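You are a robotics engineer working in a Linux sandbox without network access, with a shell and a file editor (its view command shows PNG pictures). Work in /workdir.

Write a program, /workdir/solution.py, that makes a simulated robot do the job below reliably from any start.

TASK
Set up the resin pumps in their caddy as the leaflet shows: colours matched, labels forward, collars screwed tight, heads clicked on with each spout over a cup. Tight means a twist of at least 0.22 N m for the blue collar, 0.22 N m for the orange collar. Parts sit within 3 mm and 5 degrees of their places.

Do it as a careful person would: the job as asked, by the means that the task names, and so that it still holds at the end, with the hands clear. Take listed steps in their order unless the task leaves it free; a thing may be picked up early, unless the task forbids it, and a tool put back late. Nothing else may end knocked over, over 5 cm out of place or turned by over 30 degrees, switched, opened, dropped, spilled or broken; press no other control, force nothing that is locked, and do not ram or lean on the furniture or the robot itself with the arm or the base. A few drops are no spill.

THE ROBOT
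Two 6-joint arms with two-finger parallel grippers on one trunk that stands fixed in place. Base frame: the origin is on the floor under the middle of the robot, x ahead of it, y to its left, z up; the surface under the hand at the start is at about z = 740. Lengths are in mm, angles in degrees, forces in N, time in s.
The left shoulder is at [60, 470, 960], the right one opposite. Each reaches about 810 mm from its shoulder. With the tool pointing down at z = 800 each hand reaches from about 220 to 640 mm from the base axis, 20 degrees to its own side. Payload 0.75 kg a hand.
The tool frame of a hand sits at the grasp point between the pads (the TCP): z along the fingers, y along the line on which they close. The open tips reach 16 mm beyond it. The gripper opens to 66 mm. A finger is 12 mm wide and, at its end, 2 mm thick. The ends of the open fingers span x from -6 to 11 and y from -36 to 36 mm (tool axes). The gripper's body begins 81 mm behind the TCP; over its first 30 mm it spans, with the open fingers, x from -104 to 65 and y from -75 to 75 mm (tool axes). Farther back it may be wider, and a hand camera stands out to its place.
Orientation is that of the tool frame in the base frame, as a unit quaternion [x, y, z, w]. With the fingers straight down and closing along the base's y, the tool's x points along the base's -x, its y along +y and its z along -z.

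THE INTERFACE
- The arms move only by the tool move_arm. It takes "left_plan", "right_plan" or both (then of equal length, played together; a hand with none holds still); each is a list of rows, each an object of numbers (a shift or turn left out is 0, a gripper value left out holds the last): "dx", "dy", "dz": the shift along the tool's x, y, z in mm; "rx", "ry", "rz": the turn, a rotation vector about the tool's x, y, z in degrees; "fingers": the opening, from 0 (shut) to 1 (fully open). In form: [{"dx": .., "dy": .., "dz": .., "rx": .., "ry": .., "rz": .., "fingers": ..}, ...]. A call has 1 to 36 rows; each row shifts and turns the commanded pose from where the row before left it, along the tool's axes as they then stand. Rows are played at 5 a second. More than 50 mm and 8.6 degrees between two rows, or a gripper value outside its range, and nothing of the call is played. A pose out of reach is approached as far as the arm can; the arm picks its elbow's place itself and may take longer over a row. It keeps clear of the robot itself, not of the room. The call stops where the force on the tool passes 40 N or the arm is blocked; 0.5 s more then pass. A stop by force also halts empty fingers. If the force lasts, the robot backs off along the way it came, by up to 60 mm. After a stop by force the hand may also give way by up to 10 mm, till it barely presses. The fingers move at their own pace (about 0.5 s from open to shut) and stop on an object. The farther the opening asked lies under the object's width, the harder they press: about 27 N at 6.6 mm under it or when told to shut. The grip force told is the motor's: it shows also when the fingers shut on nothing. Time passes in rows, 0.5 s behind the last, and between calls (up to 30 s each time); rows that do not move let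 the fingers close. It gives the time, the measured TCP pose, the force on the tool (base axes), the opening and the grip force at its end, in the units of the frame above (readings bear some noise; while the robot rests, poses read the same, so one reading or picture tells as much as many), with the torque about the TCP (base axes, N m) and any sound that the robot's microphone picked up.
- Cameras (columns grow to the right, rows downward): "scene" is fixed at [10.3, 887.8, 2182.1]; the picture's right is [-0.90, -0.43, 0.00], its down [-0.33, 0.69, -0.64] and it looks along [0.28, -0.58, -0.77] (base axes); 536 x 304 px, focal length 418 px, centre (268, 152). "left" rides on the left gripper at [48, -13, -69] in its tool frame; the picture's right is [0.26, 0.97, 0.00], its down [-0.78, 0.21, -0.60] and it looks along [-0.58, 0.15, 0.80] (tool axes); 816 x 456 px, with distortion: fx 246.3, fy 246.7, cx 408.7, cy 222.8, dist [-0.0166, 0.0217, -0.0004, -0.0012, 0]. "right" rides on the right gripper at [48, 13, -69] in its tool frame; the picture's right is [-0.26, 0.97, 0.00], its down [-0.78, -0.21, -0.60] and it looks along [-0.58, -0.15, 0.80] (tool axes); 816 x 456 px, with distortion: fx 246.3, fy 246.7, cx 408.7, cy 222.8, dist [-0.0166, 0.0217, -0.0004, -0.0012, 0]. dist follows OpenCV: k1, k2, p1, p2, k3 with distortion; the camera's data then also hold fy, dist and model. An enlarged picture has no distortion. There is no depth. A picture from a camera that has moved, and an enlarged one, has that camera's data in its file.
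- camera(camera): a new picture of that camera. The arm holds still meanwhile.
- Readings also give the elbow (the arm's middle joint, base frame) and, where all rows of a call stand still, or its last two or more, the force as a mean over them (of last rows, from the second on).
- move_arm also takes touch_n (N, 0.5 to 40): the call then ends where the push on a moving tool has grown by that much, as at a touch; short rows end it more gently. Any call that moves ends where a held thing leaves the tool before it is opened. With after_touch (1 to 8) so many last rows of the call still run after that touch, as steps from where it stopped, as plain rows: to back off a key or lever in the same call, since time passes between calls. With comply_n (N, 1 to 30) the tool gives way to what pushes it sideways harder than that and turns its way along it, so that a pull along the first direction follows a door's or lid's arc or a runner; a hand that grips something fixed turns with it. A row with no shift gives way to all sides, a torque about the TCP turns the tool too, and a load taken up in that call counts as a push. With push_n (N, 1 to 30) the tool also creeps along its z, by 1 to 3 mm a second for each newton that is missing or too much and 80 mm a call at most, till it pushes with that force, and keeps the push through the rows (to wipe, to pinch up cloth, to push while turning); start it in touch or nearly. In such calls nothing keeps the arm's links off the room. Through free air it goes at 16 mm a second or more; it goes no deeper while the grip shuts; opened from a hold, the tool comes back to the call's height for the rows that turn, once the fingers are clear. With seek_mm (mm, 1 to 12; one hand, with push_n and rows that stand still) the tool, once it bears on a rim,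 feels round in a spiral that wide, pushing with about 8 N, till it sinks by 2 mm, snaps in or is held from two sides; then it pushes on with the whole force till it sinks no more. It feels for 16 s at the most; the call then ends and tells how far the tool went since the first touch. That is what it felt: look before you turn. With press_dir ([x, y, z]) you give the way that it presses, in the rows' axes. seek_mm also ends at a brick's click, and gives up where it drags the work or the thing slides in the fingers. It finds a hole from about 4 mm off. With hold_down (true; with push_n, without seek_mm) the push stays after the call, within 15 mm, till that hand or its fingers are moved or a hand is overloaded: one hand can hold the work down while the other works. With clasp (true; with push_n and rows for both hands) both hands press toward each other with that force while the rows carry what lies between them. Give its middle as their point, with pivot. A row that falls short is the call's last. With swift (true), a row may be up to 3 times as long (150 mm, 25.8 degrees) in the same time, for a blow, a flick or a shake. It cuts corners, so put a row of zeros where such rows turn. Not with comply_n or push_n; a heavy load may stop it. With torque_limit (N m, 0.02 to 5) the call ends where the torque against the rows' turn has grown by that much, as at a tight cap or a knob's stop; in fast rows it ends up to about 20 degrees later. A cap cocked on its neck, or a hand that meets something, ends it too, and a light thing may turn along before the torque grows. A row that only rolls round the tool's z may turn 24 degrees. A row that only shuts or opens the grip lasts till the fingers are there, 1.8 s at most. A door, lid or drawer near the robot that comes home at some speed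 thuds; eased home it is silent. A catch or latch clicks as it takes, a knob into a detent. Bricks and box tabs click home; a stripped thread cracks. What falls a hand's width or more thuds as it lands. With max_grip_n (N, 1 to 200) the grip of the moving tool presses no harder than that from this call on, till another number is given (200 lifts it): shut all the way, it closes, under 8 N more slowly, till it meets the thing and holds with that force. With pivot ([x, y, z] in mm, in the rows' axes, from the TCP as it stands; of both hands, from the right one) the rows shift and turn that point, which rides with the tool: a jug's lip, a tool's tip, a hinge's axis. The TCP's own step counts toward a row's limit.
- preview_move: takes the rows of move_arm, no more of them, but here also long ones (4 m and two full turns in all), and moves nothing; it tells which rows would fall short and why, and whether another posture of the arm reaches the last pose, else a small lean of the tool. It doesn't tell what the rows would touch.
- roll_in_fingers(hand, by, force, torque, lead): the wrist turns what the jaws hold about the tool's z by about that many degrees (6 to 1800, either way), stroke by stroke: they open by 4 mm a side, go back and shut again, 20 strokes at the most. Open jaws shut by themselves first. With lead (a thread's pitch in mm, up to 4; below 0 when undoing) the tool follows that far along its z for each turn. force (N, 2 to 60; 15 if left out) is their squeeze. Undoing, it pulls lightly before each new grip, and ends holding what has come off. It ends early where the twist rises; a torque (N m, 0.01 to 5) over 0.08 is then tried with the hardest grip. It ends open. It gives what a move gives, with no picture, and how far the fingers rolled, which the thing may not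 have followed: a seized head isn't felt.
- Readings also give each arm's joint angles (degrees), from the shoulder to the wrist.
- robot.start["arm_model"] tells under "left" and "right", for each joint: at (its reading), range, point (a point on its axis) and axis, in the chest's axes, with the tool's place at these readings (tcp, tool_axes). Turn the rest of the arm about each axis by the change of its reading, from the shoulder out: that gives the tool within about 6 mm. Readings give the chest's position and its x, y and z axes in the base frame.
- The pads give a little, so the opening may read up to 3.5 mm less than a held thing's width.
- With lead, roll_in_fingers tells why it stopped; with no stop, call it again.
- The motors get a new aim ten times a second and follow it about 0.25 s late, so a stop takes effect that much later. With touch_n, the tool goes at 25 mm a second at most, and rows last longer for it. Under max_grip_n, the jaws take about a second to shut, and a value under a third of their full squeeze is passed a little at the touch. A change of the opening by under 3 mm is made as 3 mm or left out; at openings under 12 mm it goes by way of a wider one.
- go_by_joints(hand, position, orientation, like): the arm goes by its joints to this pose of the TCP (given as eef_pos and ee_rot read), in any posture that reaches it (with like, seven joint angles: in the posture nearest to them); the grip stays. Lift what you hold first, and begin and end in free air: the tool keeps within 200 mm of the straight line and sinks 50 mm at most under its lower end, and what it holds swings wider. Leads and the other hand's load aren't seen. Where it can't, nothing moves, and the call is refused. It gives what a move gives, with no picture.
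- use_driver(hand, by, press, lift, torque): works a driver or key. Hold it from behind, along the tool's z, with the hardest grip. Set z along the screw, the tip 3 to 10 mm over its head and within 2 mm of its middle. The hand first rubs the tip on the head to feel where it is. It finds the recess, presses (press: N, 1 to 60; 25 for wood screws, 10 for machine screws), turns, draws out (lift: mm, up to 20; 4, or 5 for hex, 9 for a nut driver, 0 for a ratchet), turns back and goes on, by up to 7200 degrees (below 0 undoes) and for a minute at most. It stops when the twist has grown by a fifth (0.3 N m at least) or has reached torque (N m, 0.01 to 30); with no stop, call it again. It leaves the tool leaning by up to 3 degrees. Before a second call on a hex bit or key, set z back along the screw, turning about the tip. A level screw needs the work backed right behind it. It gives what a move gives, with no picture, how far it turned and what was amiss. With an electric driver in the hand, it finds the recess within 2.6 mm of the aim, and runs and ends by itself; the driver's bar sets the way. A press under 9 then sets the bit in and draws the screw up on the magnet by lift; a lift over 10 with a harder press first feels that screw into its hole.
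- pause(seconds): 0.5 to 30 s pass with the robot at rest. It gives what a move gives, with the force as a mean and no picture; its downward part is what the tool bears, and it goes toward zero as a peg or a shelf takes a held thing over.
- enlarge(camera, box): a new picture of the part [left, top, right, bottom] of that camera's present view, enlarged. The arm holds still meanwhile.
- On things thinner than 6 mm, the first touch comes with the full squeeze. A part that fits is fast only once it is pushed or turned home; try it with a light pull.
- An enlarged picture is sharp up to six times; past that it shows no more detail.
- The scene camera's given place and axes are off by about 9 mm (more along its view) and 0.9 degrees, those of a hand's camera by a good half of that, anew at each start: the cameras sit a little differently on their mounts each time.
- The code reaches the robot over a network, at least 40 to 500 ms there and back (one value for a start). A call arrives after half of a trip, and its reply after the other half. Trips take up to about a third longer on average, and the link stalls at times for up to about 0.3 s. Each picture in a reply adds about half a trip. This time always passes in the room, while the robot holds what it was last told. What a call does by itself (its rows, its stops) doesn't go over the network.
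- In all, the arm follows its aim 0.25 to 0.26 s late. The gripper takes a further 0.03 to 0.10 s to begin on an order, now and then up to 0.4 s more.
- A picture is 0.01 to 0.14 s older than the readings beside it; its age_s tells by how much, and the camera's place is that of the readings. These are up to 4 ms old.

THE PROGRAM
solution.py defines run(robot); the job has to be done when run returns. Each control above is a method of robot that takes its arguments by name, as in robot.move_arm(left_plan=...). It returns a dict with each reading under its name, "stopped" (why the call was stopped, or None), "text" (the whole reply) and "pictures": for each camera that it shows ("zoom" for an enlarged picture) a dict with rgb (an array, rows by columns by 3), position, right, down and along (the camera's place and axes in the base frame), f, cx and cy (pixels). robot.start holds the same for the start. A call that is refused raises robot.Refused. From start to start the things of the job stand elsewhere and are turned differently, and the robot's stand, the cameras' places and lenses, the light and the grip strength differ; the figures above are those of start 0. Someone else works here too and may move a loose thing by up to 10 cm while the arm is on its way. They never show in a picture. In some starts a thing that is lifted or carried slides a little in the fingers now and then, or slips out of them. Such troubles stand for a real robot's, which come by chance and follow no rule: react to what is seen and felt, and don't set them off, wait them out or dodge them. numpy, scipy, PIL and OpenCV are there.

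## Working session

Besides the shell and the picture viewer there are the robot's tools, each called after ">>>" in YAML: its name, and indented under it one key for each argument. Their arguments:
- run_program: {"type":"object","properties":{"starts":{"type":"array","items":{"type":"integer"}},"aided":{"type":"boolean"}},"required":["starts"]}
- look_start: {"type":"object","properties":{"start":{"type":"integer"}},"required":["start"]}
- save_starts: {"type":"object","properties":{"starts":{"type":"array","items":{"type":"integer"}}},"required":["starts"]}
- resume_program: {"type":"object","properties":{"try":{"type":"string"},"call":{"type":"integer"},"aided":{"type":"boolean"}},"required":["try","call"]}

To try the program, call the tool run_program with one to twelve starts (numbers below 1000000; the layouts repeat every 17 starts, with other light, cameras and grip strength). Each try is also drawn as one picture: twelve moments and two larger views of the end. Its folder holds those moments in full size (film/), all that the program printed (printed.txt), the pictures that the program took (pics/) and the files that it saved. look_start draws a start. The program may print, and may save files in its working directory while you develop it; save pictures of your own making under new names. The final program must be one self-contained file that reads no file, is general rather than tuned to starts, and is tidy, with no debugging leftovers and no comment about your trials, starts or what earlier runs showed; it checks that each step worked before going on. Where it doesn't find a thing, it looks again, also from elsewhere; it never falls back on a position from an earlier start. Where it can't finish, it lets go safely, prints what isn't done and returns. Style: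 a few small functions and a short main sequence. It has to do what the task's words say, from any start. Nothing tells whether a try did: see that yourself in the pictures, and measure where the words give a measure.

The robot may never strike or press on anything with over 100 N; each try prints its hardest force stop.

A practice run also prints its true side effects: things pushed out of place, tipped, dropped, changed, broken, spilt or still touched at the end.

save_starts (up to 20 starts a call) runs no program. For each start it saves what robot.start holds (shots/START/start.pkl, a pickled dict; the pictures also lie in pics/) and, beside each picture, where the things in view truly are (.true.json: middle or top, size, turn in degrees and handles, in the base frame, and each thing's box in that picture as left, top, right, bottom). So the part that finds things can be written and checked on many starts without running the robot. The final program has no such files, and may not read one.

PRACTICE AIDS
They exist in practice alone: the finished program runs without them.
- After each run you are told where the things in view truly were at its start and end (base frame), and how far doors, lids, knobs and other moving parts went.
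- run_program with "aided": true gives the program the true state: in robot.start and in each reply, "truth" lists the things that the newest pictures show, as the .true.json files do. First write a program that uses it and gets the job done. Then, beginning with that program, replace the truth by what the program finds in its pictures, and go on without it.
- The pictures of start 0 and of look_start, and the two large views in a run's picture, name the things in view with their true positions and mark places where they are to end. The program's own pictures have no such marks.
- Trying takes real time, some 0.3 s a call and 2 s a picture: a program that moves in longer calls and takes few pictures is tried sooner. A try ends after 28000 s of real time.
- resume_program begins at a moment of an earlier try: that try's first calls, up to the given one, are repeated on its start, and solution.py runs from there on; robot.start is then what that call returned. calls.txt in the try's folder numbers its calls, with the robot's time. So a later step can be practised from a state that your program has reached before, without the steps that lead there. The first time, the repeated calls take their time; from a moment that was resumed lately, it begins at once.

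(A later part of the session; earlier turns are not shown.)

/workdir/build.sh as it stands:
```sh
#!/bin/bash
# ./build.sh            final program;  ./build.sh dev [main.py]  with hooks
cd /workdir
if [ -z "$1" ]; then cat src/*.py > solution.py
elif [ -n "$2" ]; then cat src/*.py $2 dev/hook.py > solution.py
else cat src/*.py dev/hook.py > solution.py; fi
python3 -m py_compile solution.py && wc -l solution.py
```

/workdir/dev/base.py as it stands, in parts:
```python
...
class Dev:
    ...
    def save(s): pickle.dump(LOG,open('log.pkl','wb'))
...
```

```bash
cd /workdir; cat src/i_hands.py
```

```text
# ---------------------------------------------------------------- taking and letting go

HEADROOM = {"bottle": 4, "pump": 4, "collar": 7.5, "head": 7.5, "cup": 4}  # how far above its place a thing may bear
NUDGED = np.array([1, 1, 0.1, 0.1, 0.1, 0.5])  # how far the work may have shifted a thing that stands in it
SHEEN = np.array([1.5, 0, 1.5, 0, 2, 0])  # how far a cup's glossy sides mislead the camera of the hand that holds it


def has_moved(thing, before):
    change = untwist(inv(before) @ thing.pose())
    return norm(thing.middle() - carry(before, thing.centre)) > 14 or norm(change[3:]) > 14


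def approach(arm, thing, grip, opening, posture):
    """Goes to a posture short of a grip and then closer, making sure that the thing is still there."""
    before = thing.pose()
    make_way(arm)
    go(arm, posture, opening)
    for short in (BACK_OFF, 0.55 * BACK_OFF):
        settle(arm, thing.pose() @ grip @ shift(z=-short), 3, tries=2)
        if not recognise(arm, thing) or has_moved(thing, before):
            raise Trouble(f"the {thing} is not where it was")
    settle(arm, thing.pose() @ grip @ shift(z=-short), 2.5, tries=2)


def close_on(arm, thing, grip, width, posture):
    """Moves in from a posture short of the grip and pinches the thing."""
    approach(arm, thing, grip, opening_for(width), posture)
    if settle(arm, thing.pose() @ grip, 2.2, tries=4, blocked=7) < 5:
        centre(arm, thing.pose() @ grip)
        set_fingers(arm, 0, max_grip_n=SQUEEZE[thing.kind])
        if -7 < arm.opening - width < 8:
            return
    thing.loosen(spread(5, 5) if thing.kind in LIES else FLAT / 5)
    let_go(arm, opening_for(width))
    raise Trouble(f"the fingers did not get hold of the {thing}")


def hold(arm, thing, grip):
    """From now on the thing goes with this hand."""
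    thing.put(arm.pose() @ inv(grip), spread(2, 3), arm)
    arm.held, arm.width = thing, arm.opening


def still_holds(arm):
    return arm.opening > arm.width - 5


def check_grip(arm, *also, slid=1.0):
    """Measures how the held thing sits in the fingers; gives whether it showed, and the picture, which takes in these points too."""
    thing = arm.held
    if not still_holds(arm):
        raise Trouble(f"the {thing} has slipped out of the fingers")
    thing.loosen(slid * spread(1.5, 2))
    picture = photograph(arm, np.vstack([thing.marks(100, 15), *also]))
    return confirm(picture, thing) or refit(picture, thing), picture


def let_go(arm, opening):
    """Opens the fingers and draws them back."""
    if arm.held and arm.held.parent is arm:
        arm.held.put(arm.held.pose(), spread(3, 4))
    set_fingers(arm, opening)
    arm.held = None
    slide(arm, arm.pose() @ shift(z=-BACK_OFF))


def pick_up(thing, options, grip):
    arm, (pose, width) = options.arm, options.grips.one(grip)
    try:
        close_on(arm, thing, pose, width, options.q[0][grip])
    except Trouble:
        options.grips.costs[:, options.grips.widths == width] += 1
        raise
    thing.taken_from = thing.pose()
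    hold(arm, thing, pose)
    slide(arm, shift(z=LIFT[thing.kind]) @ arm.pose(), 10)
    check_grip(arm)


def hand_over(giver, grip, width):
    """Passes what one hand holds to the other, which takes it with this grip."""
    thing, taker = giver.held, giver.other()
    offering, waiting = meeting(giver, thing, grip)
    go(giver, offering)
    check_grip(giver)
    close_on(taker, thing, grip, width, waiting)
    hold(taker, thing, grip)
    let_go(giver, opening_for(giver.width))
    check_grip(taker)
    park(giver)


def landmarks(base):
    """The things that show where a base is: with a pump, also its bottle and the collar that is screwed onto that."""
    if base.kind != "pump":
        return [base]
    collar = world.one("collar", base.colour)
    return [world.one("bottle", base.colour), base] + [collar] * collar.fast


def compare(arm, place, watched):
    """Measures the held thing against the base of its place."""
    thing = arm.held
    seat = carry(place.pose(), thing.corners[thing.corners[:, 2] > -20] * 1.2)
    seen, *pictures = check_grip(arm, seat, slid=0.2)
    if watched:
        thing.loosen(SHEEN * (thing.kind == "cup"))
        pictures.append(photograph(arm.other(), np.vstack([thing.marks(100, 10 if seen else 40), seat])))
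        seen = confirm(pictures[1], thing) or refit(pictures[1], thing) or seen
    if place.base and not seen:
        raise Trouble(f"the {thing} does not show in the fingers")
    if place.base and not sum(confirm(picture, mark) for picture in pictures for mark in landmarks(place.base)):
        base = landmarks(place.base)[0]
        before = base.pose()
        if not recognise(arm.other() if watched else arm, base) or has_moved(base, before):
            raise Trouble(f"the {base} is not where it was")


def vagueness(thing, base):
    """The level direction in which it is least clear where a thing's foot is over a base, as long as the doubt."""
    foot = carry(thing.pose(), thing.corners[:, 2].min() * UP)[0]
    H = (adjoint(shift(*-foot)) @ (thing.jacobian() - base.jacobian()))[:2]
    sizes, ways = np.linalg.eigh(H @ world.covariance @ H.T)
    return np.r_[ways[:, -1], 0] * np.sqrt(sizes[-1])


def call_watcher(arm, place, directions):
    """Brings the other hand's camera to look at a place from a side not yet listed, and lists it; tells whether it could."""
    spot, vague = place.pose()[:3, 3] + 20 * UP, unit(vagueness(arm.held, place.base))
    unlike = directions[-2:] + [spot - arm.camera.pose()[:3, 3], vague - 0.45 * UP, -vague - 0.45 * UP]
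    with contextlib.suppress(Trouble):
        watcher = look([arm.other()], spot, 160, 65, unlike, arm.held, place.heights[0])
        directions.append(spot - watcher.camera.pose()[:3, 3])
        return True


def size_up(arm, place, directions):
    """Measures the held thing against its place from one side after another till that is clear; tells whether it is watched."""
    watched = False
    landmarks(place.base)[0].loosen(NUDGED)
    for _ in range(3):
        watched = call_watcher(arm, place, directions) or watched
        compare(arm, place, watched)
        if norm(vagueness(arm.held, place.base)) < 1.3:
            break
    return watched


def wiggle(arm, point):
    """Moves this point of the tool round a small spiral and back to its middle; gives why it stopped, if it did."""
    angles = np.arange(0, 1100, 45)
    spiral = carry(turn("z", angles), [(1, 0, 0)])[:, 0] * np.interp(angles, (0, 900, 1080), (1.5, 4.5, 0))[:, None]
    return follow(arm, [fine_step(arm, point, aside, weights=(4, 4, 0.2)) for aside in spiral], 2, 1)


def ease_down(arm, goal, point, rim, loose=True):
    """Lowers the tool towards goal in small steps till it bears on something; gives how far it stays above.

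    Till it is past the rim, the wrist steers it; where a loose fit catches, it is wiggled once.
    """
    def miss():
        return (carry(goal, point) - carry(arm.pose(), point))[0]

    reach = -arm.screws(arm.pose()[:3, 3])[2, 1]
    pressed, waited, wiggles = 0, 0, int(loose)
    while miss()[2] < 1.5:
        height, steering, sink = -miss()[2], 0.7 * (-miss()[2] > rim - 3 and pressed < 3), 0
        if pressed < 0.66 * reach + 2 * (wiggles < loose) + 8 * (height > rim + 5):
            waited = waited + 1 if height < rim + 7 and steering * norm(miss()[:2]) > 1 and waited < 2 else 0
            sink, turning = 0 if waited else 3, untwist(goal @ inv(arm.pose()))[3:] * steering
            move = np.r_[miss()[:2] * steering, -sink]
            if follow(arm, [fine_step(arm, point, move, turning, (4, 4, 1 if sink else 0.2), sink > 0)]):
                raise Trouble(f"the {arm.name} hand was stopped")
        elif wiggles and height > 3:
            wiggle(arm, point)
            wiggles -= 1
        else:
            break
        sunk = height + miss()[2]
        pressed = 0 if sunk > 2.5 else max(pressed + sink - sunk, 0)
    if pressed > 3:
        strain_by(arm, np.eye(6)[1] * (1 - pressed) / reach)
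    return -miss()[2]


def askew(thing, place):
    return angle_between(thing.pose()[:3, 2], place.pose()[:3, 2]) > 8


def has_tipped(arm, place):
    """A cup is held so lightly that it turns in the fingers, rather than stop the hand, when it catches."""
    return arm.held.kind == "cup" and check_grip(arm, slid=2)[0] and askew(arm.held, place)


def bring_over(arm, place):
    """Carries the held thing to above its place; gives the turn in which it will sit."""
    thing = arm.held
    grips = Grips(inv(thing.local)[None], [arm.width], place.extra[:, None])
    options = Options(arm, thing, place.pose(), place.heights[0], grips)
    options.costs += detour(options, arm.joints(), options.q[2])
    heading = next(options.ranked(), None)
    if heading is None:
        raise Trouble(f"the {thing} cannot be set down as it is held")
    make_way(arm)
    go(arm, options.q[2][heading])
    check_grip(arm)
    return turn("z", HEADINGS[heading[0]])


def lower(arm, place, heading, watched):
    """Lowers the held thing into its place, looking at both on the way; if it tips or catches, lifts it again and gives False."""
    thing = arm.held
    for height in place.heights:
        goal = shift(z=height) @ place.pose() @ heading @ inv(thing.local)
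        if askew(thing, place) or settle(arm, goal, 2.5, carry(thing.local, -height * UP), tries=2, blocked=8) > 10:
            break
        compare(arm, place, watched)
    else:
        above = ease_down(arm, place.pose() @ heading @ inv(thing.local), thing.local[:3, 3], height - 10)
        if not place.base or above < HEADROOM[thing.kind] and not has_tipped(arm, place):
            return True
    slide(arm, shift(z=place.heights[0] + place.pose()[2, 3] - thing.pose()[2, 3]) @ arm.pose(), 10)
    return False


def set_down(arm, place):
    """Sets the held thing down in its place; starts anew, watched from another side, if it turns in the fingers or catches."""
    thing, directions = arm.held, []
    if place.base:
        thing.seats[place.base] = place.local
    for _ in range(4):
        heading = bring_over(arm, place)
        if not askew(thing, place) and lower(arm, place, heading, place.base and size_up(arm, place, directions)):
            thing.put(likeness(thing, place.pose() @ heading, thing.pose()), spread(2, 3), place.base)
            return make_way(arm)
    raise Trouble(f"the {thing} does not go into its place")


def plan_drag(thing, frame, grips):
    """The options, grip and shift that best drag a thing into the open; the grips are given in a frame on it."""
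    drags = turn("z", HEADINGS)[:, None] @ shift(np.arange(10, 71, 10)) @ turn("z", -HEADINGS)[:, None]
    ends, choices = carry(drags[:, -1], thing.middle())[:, 0], []
    for arm in world.arms:
        options = Options(arm, thing, frame, 10, grips)
        distances = options.room.tree.query
        free = distances(carry(drags, thing.marks(60)))[0].min(2).sum(1) + 3 * distances(ends + 80 * UP)[0]
        for grip, way in itertools.product(itertools.islice(options.ranked(), 25), np.flatnonzero(in_work_area(ends - (60, 0, 0)))):
            pose, width = grips.one(grip)
            path = follow_range(arm, options.room, drags[way] @ frame @ pose, options.q[1][grip], width)
            if len(path) == len(drags[way]):
                choices.append((options.costs[grip] + 2 * strain(path[-1]) - free[way] / 50, options, grip, drags[way, -1]))
    if not choices:
        raise Trouble(f"no grip takes the {thing}")
    return min(choices, key=lambda choice: choice[0])[1:]


def pinch_foot(bottle):
    """Takes a lying bottle by its foot and drags it; gives the shift."""
    lean = np.arange(-90, 91, 10)
    grips = Grips(shift(z=14) @ turn("y", lean), 0 * lean + 56, 0.0, (0, 90, 180, 270))
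    options, grip, drag = plan_drag(bottle, bottle.pose(), grips)
    close_on(options.arm, bottle, *grips.one(grip), options.q[0][grip])
    slide(options.arm, drag @ options.arm.pose(), 8)
    let_go(options.arm, FULL_OPENING)
    return drag


def hook_top(thing):
    """Sets the fingertips on a thing, or into its hole, and drags it; they stand a little apart, so that shutting them frees it."""
    top = shift(*thing.middle()[:2], thing.marks(300)[:, 2].max() - 3)
    lean, roll = combos(range(0, 51, 10), range(0, 360, 30))
    tips = Grips(turn("y", 180 + lean) @ turn("z", roll) @ shift(*-FINGERTIPS), 0 * lean, lean / 20)
    options, grip, drag = plan_drag(thing, top, tips)
    arm, pose = options.arm, inv(thing.pose()) @ top @ tips.poses[grip]
    approach(arm, thing, pose, 5, options.q[0][grip])
    settle(arm, shift(z=9) @ thing.pose() @ pose, 2, tries=3)
    ease_down(arm, shift(z=-7) @ thing.pose() @ pose, FINGERTIPS, 8, loose=False)
    for move in (shift(z=-6), drag, shift(z=12)):
        slide(arm, move @ arm.pose(), 8)
    let_go(arm, 0)
    return drag


def draw_out(thing):
    """Drags a thing that no grip lifts out into the open."""
    drag = pinch_foot(thing) if thing.kind == "bottle" else hook_top(thing)
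    thing.put(drag @ thing.pose(), spread(8, 12))


def carry_towards(thing, goal):
    """Takes a thing to its place or, failing that, to where it can be taken better."""
    for padding in (PADDING, 0, -4):
        cost, options, grip, second, place = plan_transfer(thing, goal, padding)
        if np.isfinite(cost):
            break
    else:
        return draw_out(thing)
    arm = options.arm
    pick_up(thing, options, grip)
    if second:
        hand_over(arm, *options.grips.one(second))
        arm = arm.other()
    set_down(arm, place)
    let_go(arm, opening_for(arm.width))


def lay_aside(arm):
    """Lifts what the hand holds and leaves it in a free place or where it came from, as low as the hand can go."""
    thing = arm.held
    with contextlib.suppress(Trouble):
        slide(arm, shift(z=LIFT[thing.kind]) @ arm.pose())
    places = [*rest_places(thing), Place(thing, None, thing.taken_from, (LIFT[thing.kind], 10))]
    for spare, place in itertools.product((0, 5, 12, 30), places):
        with contextlib.suppress(Trouble):
            if still_holds(arm):
                return set_down(arm, Place(thing, place.base, shift(z=spare) @ place.local, place.heights, place.extra))


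def recover():
    """Empties the hands after a step has gone wrong."""
    for arm in world.arms:
        thing = arm.held
        if thing:
            if still_holds(arm):
                lay_aside(arm)
            lost = not still_holds(arm)
            with contextlib.suppress(Trouble):
                let_go(arm, opening_for(arm.width))
            thing.known = not lost


# ---------------------------------------------------------------- drawing the caddy within reach

WORK_PLACE = np.array([335.0, -75.0, 180.0])
LAG_PER_MM = 2.3


def flat_pose(place):
    return shift(place[..., 0], place[..., 1], TABLE) @ turn("z", place[..., 2])


@functools.cache
def caddy_grips(caddy):
    """Grips on the two inner pocket walls together, and for a long reach on one outer wall."""
    y, flip, lean, side = combos((12, 20, 28, 36, 44), (90, -90), range(-40, 41, 10), (-14, -7, 0, 7, 14))
    tips = turn("y", 180 + lean) @ turn("x", side) @ shift(z=-13)
    both = shift(0, y, 25 + np.abs(side) / 3) @ turn("z", flip) @ tips
    one = [shift(x, y, 26) @ turn("z", flip) @ tips for x in (-86, 86)]
    cost = np.abs(side) / 5 + np.abs(lean) / 40
    grips = Grips(np.vstack([both] + one), np.repeat([52.5, 4.8, 4.8], len(y)), np.r_[cost, cost + 9, cost + 9], [0])
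    hands = {width: hand_pieces(1, opening_for(width))[5:] for width in set(grips.widths)}
    cross_walls = caddy.cloud[np.abs(caddy.cloud[:, 1] - POCKET["blue"][1]) > 28]
    for kind, width in enumerate(grips.widths):
        gap = -depth_inside(hands[width], carry(inv(grips.poses[0, kind]), cross_walls))
        grips.costs[0, kind] += 2 * ramp(gap, 14, 5) if gap > 5 else np.inf
    return grips


def caddy_way(caddy, room):
    """Poses along which the caddy slides to the work place, as clear of other things as can be."""
    start = np.r_[caddy.pose()[:2, 3], WORK_PLACE[2] + wrap(yaw_of(caddy.pose()) - WORK_PLACE[2])]
    rim, draw = caddy.pieces[0].skin(14), np.random.default_rng(0)
    rim = rim[(rim[:, 2] < 8) & (np.abs(rim[:, :2] / (110, 75)).max(1) > 0.9)]
    best, least = np.array([start + (WORK_PLACE - start) * share for share in (0, 0.3, 0.6, 1)]), np.inf
    for trial in range(600):
        stops = best + draw.normal(size=(4, 3)) * np.outer((0, 1, 1, 0.3), (1, 1, 0.6)) * trial * (600 - trial) / 4000
        path = np.vstack([np.linspace(a, b, 12, endpoint=False) for a, b in zip(stops, stops[1:])] + [stops[-1]])
        points = carry(flat_pose(path), rim)
        gaps = np.minimum(room.tree.query(points, distance_upper_bound=30)[0], points[..., 0] - STAND_FRONT).min(1)
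        cost = (8 * np.maximum(ramp(gaps, 30, 0) - ramp(gaps[0], 30, 0) * (gaps[0] < 20) / 2, 0).max() ** 2 + 4 * ramp(gaps, 30, 0).mean()
                + norm(np.diff(stops, axis=0) * (1, 1, 1.5), axis=1).sum() / 150 + norm((stops[-1] - WORK_PLACE) / (15, 20, 8)) ** 2)
        if cost < least:
            best, least, way = stops, cost, path
    return flat_pose(way)


def haul(arm, room, poses, width):
    """Takes the hand that holds the caddy through these poses; gives by how much the caddy's turn lags at the end.

    The lag shows in how far the walls prise the fingers open, and the hand turns on by as much.
    A hand that pushes away from its shoulder dips, so it is aimed higher.
    """
    shut, lead, lag = arm.opening, 0, 0
    reach = norm(poses[:, :2, 3] - arm.shoulder[:2], axis=1)
    poses = shift(z=np.clip(reach - np.minimum.accumulate(reach), 0, 5)) @ poses
    for part in np.array_split(poses, 3) + [poses[[-1] * 4]] * 2:
        turned = turn("z", np.linspace(lead, lag, len(part) + 1)[1:]) @ part
        turned[:, :3, 3] = part[:, :3, 3]
        path = follow_range(arm, room, turned, arm.joints(), width)
        stopped = not len(path) or follow(arm, path, 8, 3)
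        lead, lag = lag, -np.sign(arm.torque[2]) * LAG_PER_MM * max(arm.opening - shut, 0) * (width > 10)
        if stopped or len(path) < len(part):
            break
    return lag


def drag_caddy(caddy, leeway):
    """Takes the caddy by its pocket walls as far along its way as one grip allows; tells whether it was there."""
    arm = by_nearness(caddy.middle())[0]
    locate(caddy, 1, [arm])
    options = Options(arm, caddy, caddy.pose(), 10, caddy_grips(caddy))
    way = caddy_way(caddy, options.room)
    if norm(untwist(inv(caddy.pose()) @ way[-1]) / (22, 22, 99, 99, 99, 10)) < leeway:
        return True
    choices = []
    for grip in itertools.islice(options.ranked(), 60):
        width = options.grips.widths[grip[1]]
        path = follow_range(arm, options.room, way @ options.grips.poses[grip], options.q[1][grip], width)
        if len(path) > 3:
            choices.append((options.costs[grip] + strain(path).mean() - 12 * len(path) / len(way), grip, width, len(path)))
    if not choices:
        raise Trouble("the caddy is out of reach")
    _, grip, width, count = min(choices)
    options.grips.costs[grip] += 1
    close_on(arm, caddy, options.grips.poses[grip], width, options.q[0][grip])
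    lag = haul(arm, options.room, way[:count if width > 10 else min(count, 12)] @ inv(way[0]) @ arm.pose(), width)
    T = shift(*arm.pose()[:3, 3]) @ turn("z", -lag) @ shift(*-arm.pose()[:3, 3]) @ arm.pose() @ inv(options.grips.poses[grip])
    caddy.put(flat_pose(np.r_[T[:2, 3], yaw_of(T)]), FLAT / 3)
    relax(arm)
    let_go(arm, opening_for(width))
    return False
```

```bash
cd /workdir; ./build.sh; grep -n -i -E "truth|pickle|open\(|log\(|DEV" solution.py | head; awk 'length>135' solution.py | wc -l; python3 -m pyflakes solution.py 2>&1 | head
```

```text
2445 solution.py
704:    return np.log(cv2.GaussianBlur(rgb.astype(np.float32), (0, 0), 0.8) + 10)
3
python3.13: No module named pyflakes
```

>>> run_program:
  starts: [100,101,102,103,104,105,106,107,108,109,110,111]

```text
start 100: the program ran to its end; ended at 1442 s after 797 calls; force stops 0; side effects: none; picture: runs/044_start100/film.png
truly, at the start (base frame, mm): pump caddy middle [517.0, -94.0, 760.0], turned -91.0 degrees; square resin bottle middle [668.0, 106.0, 791.0], turned -91.0 degrees; blue pump middle [603.0, -382.0, 830.0], turned -90.0 degrees; dosing cup middle [484.0, 243.0, 769.0], turned -18.0 degrees; square hardener bottle middle [614.0, 188.0, 812.0], turned -86.0 degrees; orange pump middle [603.0, -302.0, 830.0], turned -90.0 degrees; dosing cup middle [531.0, 63.0, 769.0], turned -89.0 degrees; blue collar middle [635.0, -234.0, 753.0], turned -159.0 degrees; blue pump head middle [357.0, -311.0, 752.0], turned 144.0 degrees; orange collar middle [593.0, -436.0, 757.0], turned 109.0 degrees; orange pump head middle [505.0, -455.0, 752.0], turned 31.0 degrees; bottle board middle [505.0, 146.0, 744.0], turned -88.0 degrees; pump board middle [528.0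, -343.0, 806.0], turned -90.0 degrees
truly, at the end (base frame, mm): pump caddy middle [326.0, -75.0, 760.0], turned -179.0 degrees; square resin bottle middle [382.0, -102.0, 820.0], turned -179.0 degrees; dosing cup middle [269.0, -43.0, 777.0], turned -65.0 degrees; square hardener bottle middle [272.0, -104.0, 820.0], turned -180.0 degrees; dosing cup middle [382.0, -41.0, 777.0], turned -175.0 degrees; blue collar middle [382.0, -102.0, 880.0], turned -72.0 degrees; blue pump head middle [382.0, -77.0, 921.0], turned 179.0 degrees; orange collar middle [272.0, -104.0, 880.0], turned 149.0 degrees; orange pump head middle [272.0, -78.0, 921.0], turned -179.0 degrees; pump board middle [528.0, -344.0, 806.0], turned -89.0 degrees
All done.

start 101: the program ran to its end; ended at 1353 s after 778 calls; force stops 0; side effects: none; picture: runs/044_start101/film.png
truly, at the start (base frame, mm): pump caddy middle [503.0, -78.0, 760.0], turned 170.0 degrees; square resin bottle middle [496.0, 193.0, 812.0], turned -126.0 degrees; blue pump middle [624.0, -394.0, 830.0], turned -92.0 degrees; dosing cup middle [516.0, 83.0, 769.0], turned -123.0 degrees; square hardener bottle middle [590.0, 239.0, 812.0], turned -140.0 degrees; orange pump middle [626.0, -314.0, 830.0], turned -92.0 degrees; dosing cup middle [384.0, 135.0, 756.0], turned -75.0 degrees; blue collar middle [559.0, -343.0, 757.0], turned -42.0 degrees; blue pump head middle [391.0, -250.0, 752.0], turned -18.0 degrees; orange collar middle [432.0, -375.0, 754.0], turned -140.0 degrees; orange pump head middle [510.0, -446.0, 754.0], turned 43.0 degrees; bottle board middle [524.0, 152.0, 744.0], turned -92.0 degrees; pump board middle [550.0, -352.0, 806.0], turned -92.0 degrees
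truly, at the end (base frame, mm): pump caddy middle [329.0, -78.0, 760.0], turned 175.0 degrees; square resin bottle middle [382.0, -111.0, 820.0], turned 175.0 degrees; dosing cup middle [278.0, -39.0, 777.0], turned -154.0 degrees; square hardener bottle middle [272.0, -101.0, 820.0], turned 175.0 degrees; orange pump middle [272.0, -101.0, 842.0], turned -78.0 degrees; dosing cup middle [388.0, -50.0, 777.0], turned -36.0 degrees; blue collar middle [382.0, -111.0, 880.0], turned -60.0 degrees; blue pump head middle [384.0, -85.0, 921.0], turned 174.0 degrees; orange collar middle [272.0, -101.0, 880.0], turned -17.0 degrees; orange pump head middle [274.0, -75.0, 921.0], turned 175.0 degrees; pump board middle [549.0, -352.0, 806.0], turned -92.0 degrees
All done.

start 102: the program ran to its end; ended at 1554 s after 795 calls; force stops 0; side effects: none; picture: runs/044_start102/film.png
truly, at the start (base frame, mm): pump caddy middle [482.0, -96.0, 760.0], turned -165.0 degrees; square resin bottle middle [627.0, 120.0, 812.0], turned -43.0 degrees; blue pump middle [621.0, -404.0, 830.0], turned -87.0 degrees; dosing cup middle [490.0, 148.0, 769.0], turned -107.0 degrees; square hardener bottle middle [512.0, 238.0, 812.0], turned -83.0 degrees; orange pump middle [616.0, -324.0, 830.0], turned -87.0 degrees; dosing cup middle [399.0, 272.0, 756.0], turned 65.0 degrees; blue collar middle [421.0, -298.0, 754.0], turned 157.0 degrees; blue pump head middle [514.0, -355.0, 771.0], turned 93.0 degrees; orange collar middle [432.0, -445.0, 755.0], turned 174.0 degrees; orange pump head middle [537.0, -470.0, 753.0], turned -111.0 degrees; pump board middle [543.0, -368.0, 806.0], turned -87.0 degrees; bottle board middle [531.0, 173.0, 744.0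], turned -97.0 degrees
truly, at the end (base frame, mm): pump caddy middle [336.0, -79.0, 760.0], turned 178.0 degrees; square resin bottle middle [390.0, -108.0, 820.0], turned 178.0 degrees; dosing cup middle [393.0, -47.0, 777.0], turned -122.0 degrees; square hardener bottle middle [281.0, -105.0, 820.0], turned 178.0 degrees; dosing cup middle [284.0, -44.0, 777.0], turned 106.0 degrees; blue collar middle [390.0, -108.0, 880.0], turned -117.0 degrees; blue pump head middle [392.0, -81.0, 921.0], turned 176.0 degrees; orange collar middle [281.0, -105.0, 880.0], turned 80.0 degrees; orange pump head middle [282.0, -79.0, 921.0], turned 178.0 degrees; pump board middle [541.0, -369.0, 806.0], turned -86.0 degrees
All done.

start 103: the program ran to its end; ended at 1583 s after 884 calls; force stops 0; side effects: none; picture: runs/044_start103/film.png
truly, at the start (base frame, mm): pump caddy middle [535.0, -86.0, 760.0], turned -87.0 degrees; square resin bottle middle [691.0, 128.0, 768.0], turned -94.0 degrees; blue pump middle [540.0, -423.0, 830.0], turned -98.0 degrees; dosing cup middle [372.0, 95.0, 756.0], turned 79.0 degrees; square hardener bottle middle [417.0, 208.0, 812.0], turned 36.0 degrees; orange pump middle [551.0, -344.0, 830.0], turned -98.0 degrees; dosing cup middle [494.0, 193.0, 769.0], turned 168.0 degrees; blue collar middle [495.0, -413.0, 757.0], turned -9.0 degrees; blue pump head middle [327.0, -396.0, 753.0], turned -77.0 degrees; orange collar middle [400.0, -319.0, 757.0], turned 132.0 degrees; orange pump head middle [398.0, -522.0, 752.0], turned -107.0 degrees; bottle board middle [516.0, 150.0, 744.0], turned -91.0 degrees; pump board middle [471.0, -373.0, 806.0], turned -98.0 degrees
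truly, at the end (base frame, mm): pump caddy middle [323.0, -72.0, 760.0], turned -179.0 degrees; square resin bottle middle [378.0, -98.0, 820.0], turned -179.0 degrees; dosing cup middle [378.0, -37.0, 777.0], turned 121.0 degrees; square hardener bottle middle [268.0, -100.0, 820.0], turned -179.0 degrees; dosing cup middle [266.0, -39.0, 777.0], turned 73.0 degrees; blue collar middle [378.0, -98.0, 880.0], turned -53.0 degrees; blue pump head middle [377.0, -71.0, 921.0], turned -178.0 degrees; orange collar middle [268.0, -100.0, 880.0], turned -90.0 degrees; orange pump head middle [268.0, -75.0, 921.0], turned -180.0 degrees; pump board middle [471.0, -373.0, 806.0], turned -98.0 degrees
the caddy is not where it was
All done.

start 104: the program ran to its end; ended at 1479 s after 777 calls; force stops 0; side effects: none; picture: runs/044_start104/film.png
truly, at the start (base frame, mm): pump caddy middle [625.0, -94.0, 760.0], turned -103.0 degrees; square resin bottle middle [670.0, 126.0, 812.0], turned 176.0 degrees; blue pump middle [642.0, -388.0, 830.0], turned -93.0 degrees; dosing cup middle [456.0, 58.0, 769.0], turned -93.0 degrees; square hardener bottle middle [610.0, 238.0, 812.0], turned -111.0 degrees; orange pump middle [647.0, -308.0, 830.0], turned -93.0 degrees; dosing cup middle [497.0, 142.0, 769.0], turned 81.0 degrees; blue collar middle [634.0, -446.0, 757.0], turned 133.0 degrees; blue pump head middle [501.0, -327.0, 758.0], turned -123.0 degrees; orange collar middle [458.0, -250.0, 754.0], turned -85.0 degrees; orange pump head middle [558.0, -413.0, 758.0], turned 108.0 degrees; bottle board middle [562.0, 154.0, 744.0], turned -90.0 degrees; pump board middle [570.0, -343.0, 806.0], turned -93.0 degrees
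truly, at the end (base frame, mm): pump caddy middle [329.0, -75.0, 760.0], turned -180.0 degrees; square resin bottle middle [384.0, -103.0, 820.0], turned 179.0 degrees; blue pump middle [385.0, -103.0, 842.0], turned -29.0 degrees; dosing cup middle [384.0, -41.0, 777.0], turned -165.0 degrees; square hardener bottle middle [275.0, -103.0, 820.0], turned 179.0 degrees; dosing cup middle [276.0, -42.0, 777.0], turned 45.0 degrees; blue collar middle [384.0, -103.0, 880.0], turned -103.0 degrees; blue pump head middle [385.0, -77.0, 921.0], turned 180.0 degrees; orange collar middle [275.0, -103.0, 880.0], turned -104.0 degrees; orange pump head middle [275.0, -77.0, 921.0], turned -180.0 degrees; pump board middle [570.0, -343.0, 806.0], turned -93.0 degrees
All done.

start 105: the program ran to its end; ended at 1694 s after 920 calls; force stops 0; side effects: none; picture: runs/044_start105/film.png
truly, at the start (base frame, mm): pump caddy middle [537.0, -101.0, 760.0], turned -89.0 degrees; square resin bottle middle [479.0, 187.0, 812.0], turned 87.0 degrees; blue pump middle [598.0, -381.0, 830.0], turned -86.0 degrees; dosing cup middle [462.0, 64.0, 769.0], turned -40.0 degrees; square hardener bottle middle [619.0, 232.0, 812.0], turned 50.0 degrees; orange pump middle [594.0, -301.0, 830.0], turned -86.0 degrees; dosing cup middle [371.0, 195.0, 756.0], turned 50.0 degrees; blue collar middle [421.0, -449.0, 754.0], turned -71.0 degrees; blue pump head middle [501.0, -381.0, 760.0], turned -71.0 degrees; orange collar middle [514.0, -271.0, 757.0], turned -67.0 degrees; orange pump head middle [496.0, -408.0, 771.0], turned 94.0 degrees; pump board middle [521.0, -346.0, 806.0], turned -86.0 degrees; bottle board middle [507.0, 154.0, 744.0],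 turned -97.0 degrees
truly, at the end (base frame, mm): pump caddy middle [334.0, -78.0, 760.0], turned -180.0 degrees; square resin bottle middle [389.0, -106.0, 820.0], turned -180.0 degrees; dosing cup middle [390.0, -45.0, 777.0], turned -91.0 degrees; square hardener bottle middle [279.0, -107.0, 820.0], turned 180.0 degrees; dosing cup middle [280.0, -45.0, 777.0], turned 103.0 degrees; blue collar middle [389.0, -106.0, 880.0], turned -63.0 degrees; blue pump head middle [389.0, -81.0, 921.0], turned -180.0 degrees; orange collar middle [279.0, -107.0, 880.0], turned -92.0 degrees; orange pump head middle [279.0, -80.0, 921.0], turned 179.0 degrees; pump board middle [520.0, -347.0, 806.0], turned -86.0 degrees
All done.

start 106: the program ran to its end; ended at 1351 s after 741 calls; force stops 0; side effects: none; picture: runs/044_start106/film.png
truly, at the start (base frame, mm): pump caddy middle [536.0, -50.0, 760.0], turned -10.0 degrees; square resin bottle middle [586.0, 122.0, 812.0], turned 122.0 degrees; blue pump middle [621.0, -330.0, 830.0], turned -85.0 degrees; dosing cup middle [423.0, 140.0, 769.0], turned 19.0 degrees; square hardener bottle middle [529.0, 219.0, 812.0], turned -13.0 degrees; orange pump middle [614.0, -250.0, 830.0], turned -85.0 degrees; dosing cup middle [435.0, 273.0, 769.0], turned -27.0 degrees; blue collar middle [562.0, -188.0, 755.0], turned -146.0 degrees; blue pump head middle [491.0, -297.0, 758.0], turned 94.0 degrees; orange collar middle [420.0, -234.0, 755.0], turned -176.0 degrees; orange pump head middle [519.0, -359.0, 771.0], turned 95.0 degrees; pump board middle [542.0, -296.0, 806.0], turned -85.0 degrees; bottle board middle [512.0, 212.0, 744.0], turned -102.0 degrees
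truly, at the end (base frame, mm): pump caddy middle [325.0, -72.0, 760.0], turned -180.0 degrees; square resin bottle middle [380.0, -99.0, 820.0], turned 180.0 degrees; dosing cup middle [379.0, -40.0, 777.0], turned -41.0 degrees; square hardener bottle middle [270.0, -100.0, 820.0], turned 180.0 degrees; dosing cup middle [270.0, -40.0, 777.0], turned -146.0 degrees; blue collar middle [380.0, -99.0, 880.0], turned -175.0 degrees; blue pump head middle [380.0, -73.0, 921.0], turned -180.0 degrees; orange collar middle [270.0, -100.0, 880.0], turned -162.0 degrees; orange pump head middle [270.0, -74.0, 921.0], turned 179.0 degrees; pump board middle [541.0, -297.0, 806.0], turned -85.0 degrees; bottle board middle [512.0, 212.0, 744.0], turned -102.0 degrees
All done.

start 107: the program ran to its end; ended at 1714 s after 848 calls; force stops 0; side effects: none; picture: runs/044_start107/film.png
truly, at the start (base frame, mm): pump caddy middle [518.0, -95.0, 760.0], turned -90.0 degrees; square resin bottle middle [664.0, 181.0, 768.0], turned -8.0 degrees; blue pump middle [570.0, -397.0, 830.0], turned -88.0 degrees; dosing cup middle [460.0, 141.0, 769.0], turned 104.0 degrees; square hardener bottle middle [470.0, 251.0, 812.0], turned -117.0 degrees; orange pump middle [568.0, -317.0, 830.0], turned -88.0 degrees; dosing cup middle [563.0, 91.0, 769.0], turned 45.0 degrees; blue collar middle [520.0, -268.0, 757.0], turned -35.0 degrees; blue pump head middle [378.0, -377.0, 752.0], turned 174.0 degrees; orange collar middle [609.0, -450.0, 754.0], turned 21.0 degrees; orange pump head middle [441.0, -513.0, 752.0], turned -67.0 degrees; bottle board middle [467.0, 161.0, 744.0], turned -71.0 degrees; pump board middle [494.0, -359.0, 806.0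], turned -88.0 degrees
truly, at the end (base frame, mm): pump caddy middle [337.0, -74.0, 760.0], turned -179.0 degrees; square resin bottle middle [393.0, -101.0, 820.0], turned -179.0 degrees; dosing cup middle [391.0, -41.0, 777.0], turned 91.0 degrees; square hardener bottle middle [282.0, -104.0, 820.0], turned -179.0 degrees; dosing cup middle [283.0, -40.0, 777.0], turned 10.0 degrees; blue collar middle [393.0, -101.0, 880.0], turned 35.0 degrees; blue pump head middle [393.0, -75.0, 921.0], turned -180.0 degrees; orange collar middle [282.0, -104.0, 880.0], turned 87.0 degrees; orange pump head middle [281.0, -77.0, 921.0], turned -178.0 degrees; pump board middle [494.0, -359.0, 806.0], turned -88.0 degrees
the caddy is not where it was
the blue bottle has slipped out of the fingers
the orange head is not where it was
All done.

start 108: the program ran to its end; ended at 1415 s after 774 calls; force stops 0; side effects: none; picture: runs/044_start108/film.png
truly, at the start (base frame, mm): pump caddy middle [576.0, -98.0, 760.0], turned 84.0 degrees; square resin bottle middle [550.0, 118.0, 812.0], turned -60.0 degrees; blue pump middle [595.0, -391.0, 830.0], turned -93.0 degrees; dosing cup middle [451.0, 126.0, 769.0], turned 10.0 degrees; square hardener bottle middle [617.0, 224.0, 812.0], turned -111.0 degrees; orange pump middle [599.0, -311.0, 830.0], turned -93.0 degrees; dosing cup middle [448.0, 220.0, 769.0], turned -8.0 degrees; blue collar middle [535.0, -282.0, 757.0], turned -93.0 degrees; blue pump head middle [501.0, -366.0, 758.0], turned 99.0 degrees; orange collar middle [400.0, -409.0, 754.0], turned -21.0 degrees; orange pump head middle [506.0, -443.0, 755.0], turned -63.0 degrees; pump board middle [522.0, -347.0, 806.0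], turned -93.0 degrees; bottle board middle [517.0, 140.0, 744.0], turned -92.0 degrees
truly, at the end (base frame, mm): pump caddy middle [330.0, -77.0, 760.0], turned 177.0 degrees; square resin bottle middle [383.0, -108.0, 820.0], turned 176.0 degrees; dosing cup middle [387.0, -47.0, 777.0], turned -60.0 degrees; square hardener bottle middle [273.0, -102.0, 820.0], turned 176.0 degrees; dosing cup middle [279.0, -39.0, 777.0], turned -88.0 degrees; blue collar middle [383.0, -108.0, 880.0], turned -103.0 degrees; blue pump head middle [385.0, -81.0, 921.0], turned 176.0 degrees; orange collar middle [273.0, -102.0, 880.0], turned 2.0 degrees; orange pump head middle [275.0, -76.0, 921.0], turned 177.0 degrees; pump board middle [522.0, -349.0, 806.0], turned -93.0 degrees
All done.

start 109: the program ran to its end; ended at 1470 s after 801 calls; force stops 0; side effects: none; picture: runs/044_start109/film.png
truly, at the start (base frame, mm): pump caddy middle [518.0, -95.0, 760.0], turned -90.0 degrees; square resin bottle middle [618.0, 80.0, 812.0], turned 1.0 degrees; blue pump middle [593.0, -394.0, 830.0], turned -86.0 degrees; dosing cup middle [474.0, 147.0, 769.0], turned -172.0 degrees; square hardener bottle middle [571.0, 215.0, 812.0], turned -114.0 degrees; orange pump middle [588.0, -314.0, 830.0], turned -86.0 degrees; dosing cup middle [457.0, 255.0, 769.0], turned -179.0 degrees; blue collar middle [625.0, -253.0, 753.0], turned -168.0 degrees; blue pump head middle [537.0, -407.0, 758.0], turned 180.0 degrees; orange collar middle [401.0, -379.0, 755.0], turned 128.0 degrees; orange pump head middle [454.0, -493.0, 753.0], turned -16.0 degrees; bottle board middle [538.0, 168.0, 744.0], turned -91.0 degrees; pump board middle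 [516.0, -359.0, 806.0], turned -86.0 degrees
truly, at the end (base frame, mm): pump caddy middle [331.0, -73.0, 760.0], turned 179.0 degrees; square resin bottle middle [386.0, -101.0, 820.0], turned 179.0 degrees; dosing cup middle [388.0, -40.0, 777.0], turned 120.0 degrees; square hardener bottle middle [276.0, -100.0, 820.0], turned 179.0 degrees; dosing cup middle [275.0, -38.0, 777.0], turned 148.0 degrees; blue collar middle [386.0, -101.0, 880.0], turned -14.0 degrees; blue pump head middle [386.0, -76.0, 921.0], turned -180.0 degrees; orange collar middle [276.0, -100.0, 880.0], turned -85.0 degrees; orange pump head middle [277.0, -75.0, 921.0], turned 180.0 degrees; pump board middle [514.0, -357.0, 806.0], turned -87.0 degrees
All done.

start 110: the program ran to its end; ended at 1510 s after 881 calls; force stops 0; side effects: none; picture: runs/044_start110/film.png
truly, at the start (base frame, mm): pump caddy middle [518.0, -95.0, 760.0], turned -90.0 degrees; square resin bottle middle [599.0, 62.0, 812.0], turned 75.0 degrees; blue pump middle [587.0, -401.0, 830.0], turned -91.0 degrees; dosing cup middle [472.0, 66.0, 769.0], turned -104.0 degrees; square hardener bottle middle [531.0, 345.0, 768.0], turned -89.0 degrees; orange pump middle [589.0, -321.0, 830.0], turned -91.0 degrees; dosing cup middle [371.0, 257.0, 756.0], turned -96.0 degrees; blue collar middle [406.0, -361.0, 757.0], turned -135.0 degrees; blue pump head middle [514.0, -355.0, 768.0], turned -118.0 degrees; orange collar middle [465.0, -261.0, 757.0], turned 126.0 degrees; orange pump head middle [427.0, -524.0, 752.0], turned 102.0 degrees; pump board middle [513.0, -360.0, 806.0], turned -91.0 degrees; bottle board middle [518.0, 150.0, 744.0], turned -90.0 degrees
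truly, at the end (base frame, mm): pump caddy middle [324.0, -75.0, 760.0], turned -179.0 degrees; square resin bottle middle [380.0, -102.0, 820.0], turned -179.0 degrees; dosing cup middle [379.0, -41.0, 777.0], turned -170.0 degrees; square hardener bottle middle [269.0, -104.0, 820.0], turned 180.0 degrees; dosing cup middle [269.0, -44.0, 777.0], turned 24.0 degrees; blue collar middle [380.0, -102.0, 880.0], turned -112.0 degrees; blue pump head middle [380.0, -76.0, 921.0], turned -178.0 degrees; orange collar middle [269.0, -104.0, 880.0], turned 136.0 degrees; orange pump head middle [270.0, -78.0, 921.0], turned 179.0 degrees; pump board middle [513.0, -360.0, 806.0], turned -91.0 degrees
All done.

start 111: the program ran to its end; ended at 1311 s after 768 calls; force stops 0; side effects: none; picture: runs/044_start111/film.png
truly, at the start (base frame, mm): pump caddy middle [584.0, -39.0, 760.0], turned 20.0 degrees; square resin bottle middle [550.0, 172.0, 812.0], turned 172.0 degrees; blue pump middle [632.0, -344.0, 830.0], turned -97.0 degrees; dosing cup middle [442.0, 242.0, 756.0], turned 117.0 degrees; square hardener bottle middle [651.0, 312.0, 809.0], turned -133.0 degrees; orange pump middle [641.0, -265.0, 830.0], turned -97.0 degrees; dosing cup middle [523.0, 307.0, 769.0], turned -54.0 degrees; blue collar middle [466.0, -394.0, 754.0], turned -111.0 degrees; blue pump head middle [535.0, -278.0, 771.0], turned 83.0 degrees; orange collar middle [462.0, -236.0, 757.0], turned 99.0 degrees; orange pump head middle [500.0, -330.0, 758.0], turned -127.0 degrees; pump board middle [562.0, -296.0, 806.0], turned -97.0 degrees; bottle board middle [584.0, 201.0, 744.0], turned -100.0 degrees
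truly, at the end (base frame, mm): pump caddy middle [337.0, -77.0, 760.0], turned 179.0 degrees; square resin bottle middle [392.0, -106.0, 820.0], turned 179.0 degrees; dosing cup middle [395.0, -44.0, 777.0], turned -110.0 degrees; square hardener bottle middle [282.0, -105.0, 820.0], turned 179.0 degrees; orange pump middle [282.0, -105.0, 842.0], turned -88.0 degrees; dosing cup middle [285.0, -42.0, 777.0], turned -100.0 degrees; blue collar middle [392.0, -106.0, 880.0], turned -133.0 degrees; blue pump head middle [392.0, -80.0, 921.0], turned -179.0 degrees; orange collar middle [282.0, -105.0, 880.0], turned 130.0 degrees; orange pump head middle [282.0, -79.0, 921.0], turned 180.0 degrees; pump board middle [562.0, -311.0, 806.0], turned -93.0 degrees
All done.
```

```bash
cd /workdir; cp solution.py /tmp/solution_044.py; ls runs/044_start108 runs/044_start108/film | head -40; ls v | head -50; ls runs/044_start108/pics | wc -l; du -sh runs; df -h . | tail -1
```

```text
runs/044_start108:
calls.txt
film
film.png
pics
printed.txt
solution.py

runs/044_start108/film:
00_0s.png
01_42s.png
02_99s.png
03_145s.png
04_236s.png
05_332s.png
06_511s.png
07_714s.png
08_882s.png
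09_1032s.png
10_1270s.png
11_1415s.png
a.png
b.png
m0.png
m1.png
m2.png
m3.png
sc.png
464
20G	runs
/dev/vda        252G   21G   61G  26% /
```

View /workdir/runs/044_start107/film.png

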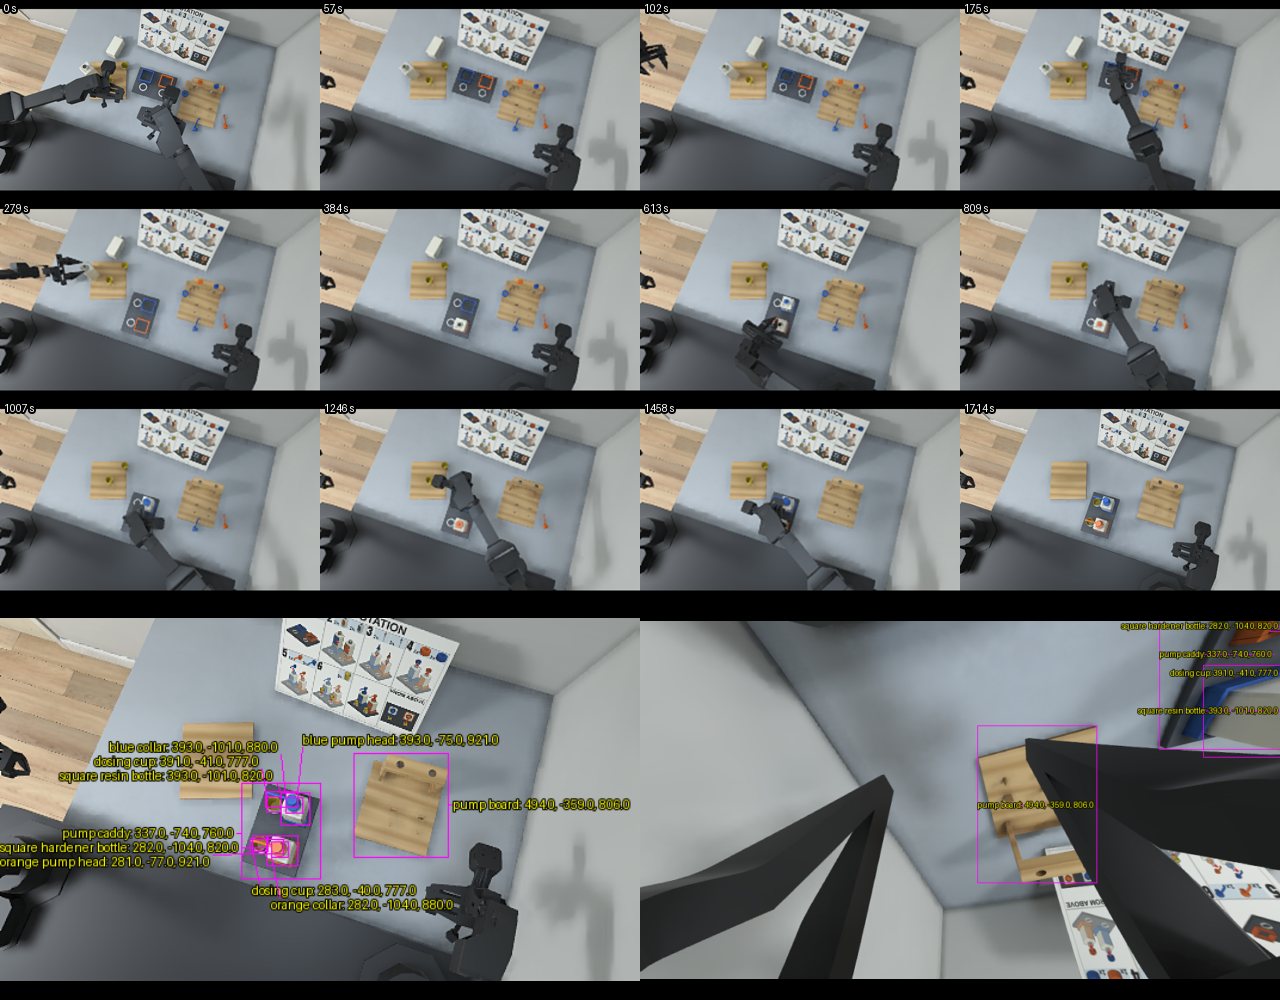

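```bash
cd /workdir; ls runs/044_start107/pics | grep png | tail -12; ls pics | head; ls start0/pics; ls runs | head -20; ls shots | head -3; tail -5 runs/044_start107/calls.txt | cut -c1-200
```

```text
886_zoom.png
888_zoom.png
890_zoom.png
892_zoom.png
894_zoom.png
896_zoom.png
898_zoom.png
900_zoom.png
902_zoom.png
905_zoom.png
908_zoom.png
910_zoom.png
000_left.json
000_left.png
000_right.json
000_right.png
000_scene.json
000_scene.png
002_start1
003_start14
004_start14
004_start7
005_start1
005_start14
005_start16
006_start7
007_start14
008_start14
009_start14
010_start17
010_start18
010_start19
010_start20
010_start21
010_start22
010_start23
010_start24
010_start25
0
1
10
844 1702.9 s move_arm
845 1703.1 s enlarge
846 1709.5 s move_arm
847 1709.7 s enlarge
848 1713.8 s move_arm
```

```bash
cd /workdir; python3 - <<'E'
import glob,re
from PIL import Image
fs=sorted(glob.glob('runs/044_start107/pics/*_zoom.png'),key=lambda f:int(re.findall(r'(\d+)_zoom',f)[0]))
pick=fs[-8:]
W=Image.new('RGB',(1600,600))
for k,f in enumerate(pick):
    im=Image.open(f); im.thumbnail((400,300)); W.paste(im,(k%4*400,k//4*300))
W.save('v/a.png')
E
ls runs/002_start1 runs/003_start14 runs/003_start14/pics | head -40
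```

```text
runs/002_start1:
pics

runs/003_start14:
calls.txt
film
film.png
pics
printed.txt
solution.py

runs/003_start14/pics:
000_left.json
000_left.png
000_right.json
000_right.png
000_scene.json
000_scene.png
001_zoom.json
001_zoom.png
002_zoom.json
002_zoom.png
003_zoom.json
003_zoom.png
004_zoom.json
004_zoom.png
005_zoom.json
005_zoom.png
006_zoom.json
006_zoom.png
007_zoom.json
007_zoom.png
008_zoom.json
008_zoom.png
009_left.json
009_left.png
```

View /workdir/v/a.png

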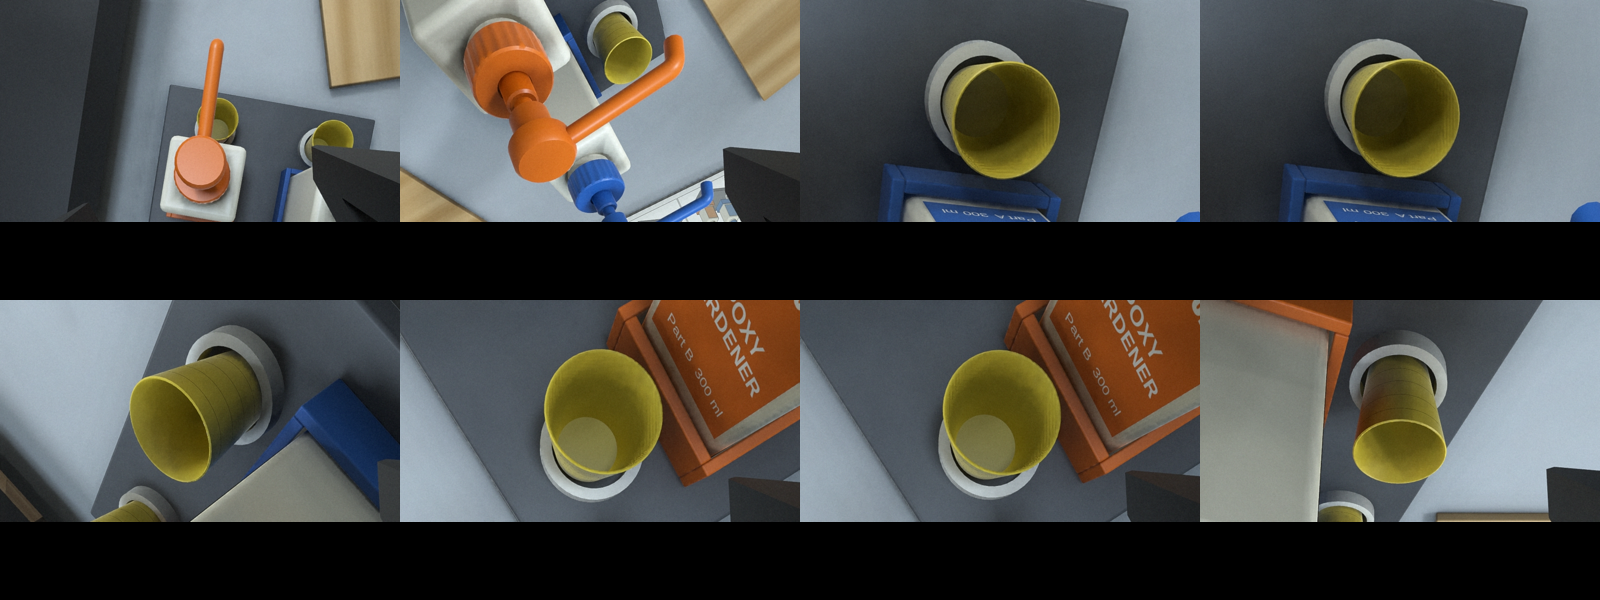

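```bash
cd /workdir; python3 - <<'E'
import glob,re
from PIL import Image
fs=sorted(glob.glob('runs/003_start14/pics/*_zoom.png'))
print(len(fs))
W=Image.new('RGB',(1600,900))
for k,f in enumerate(fs[:16]):
    im=Image.open(f); im.thumbnail((400,225)); W.paste(im,(k%4*400,k//4*225))
W.save('v/a.png')
E
```

```text
8
```

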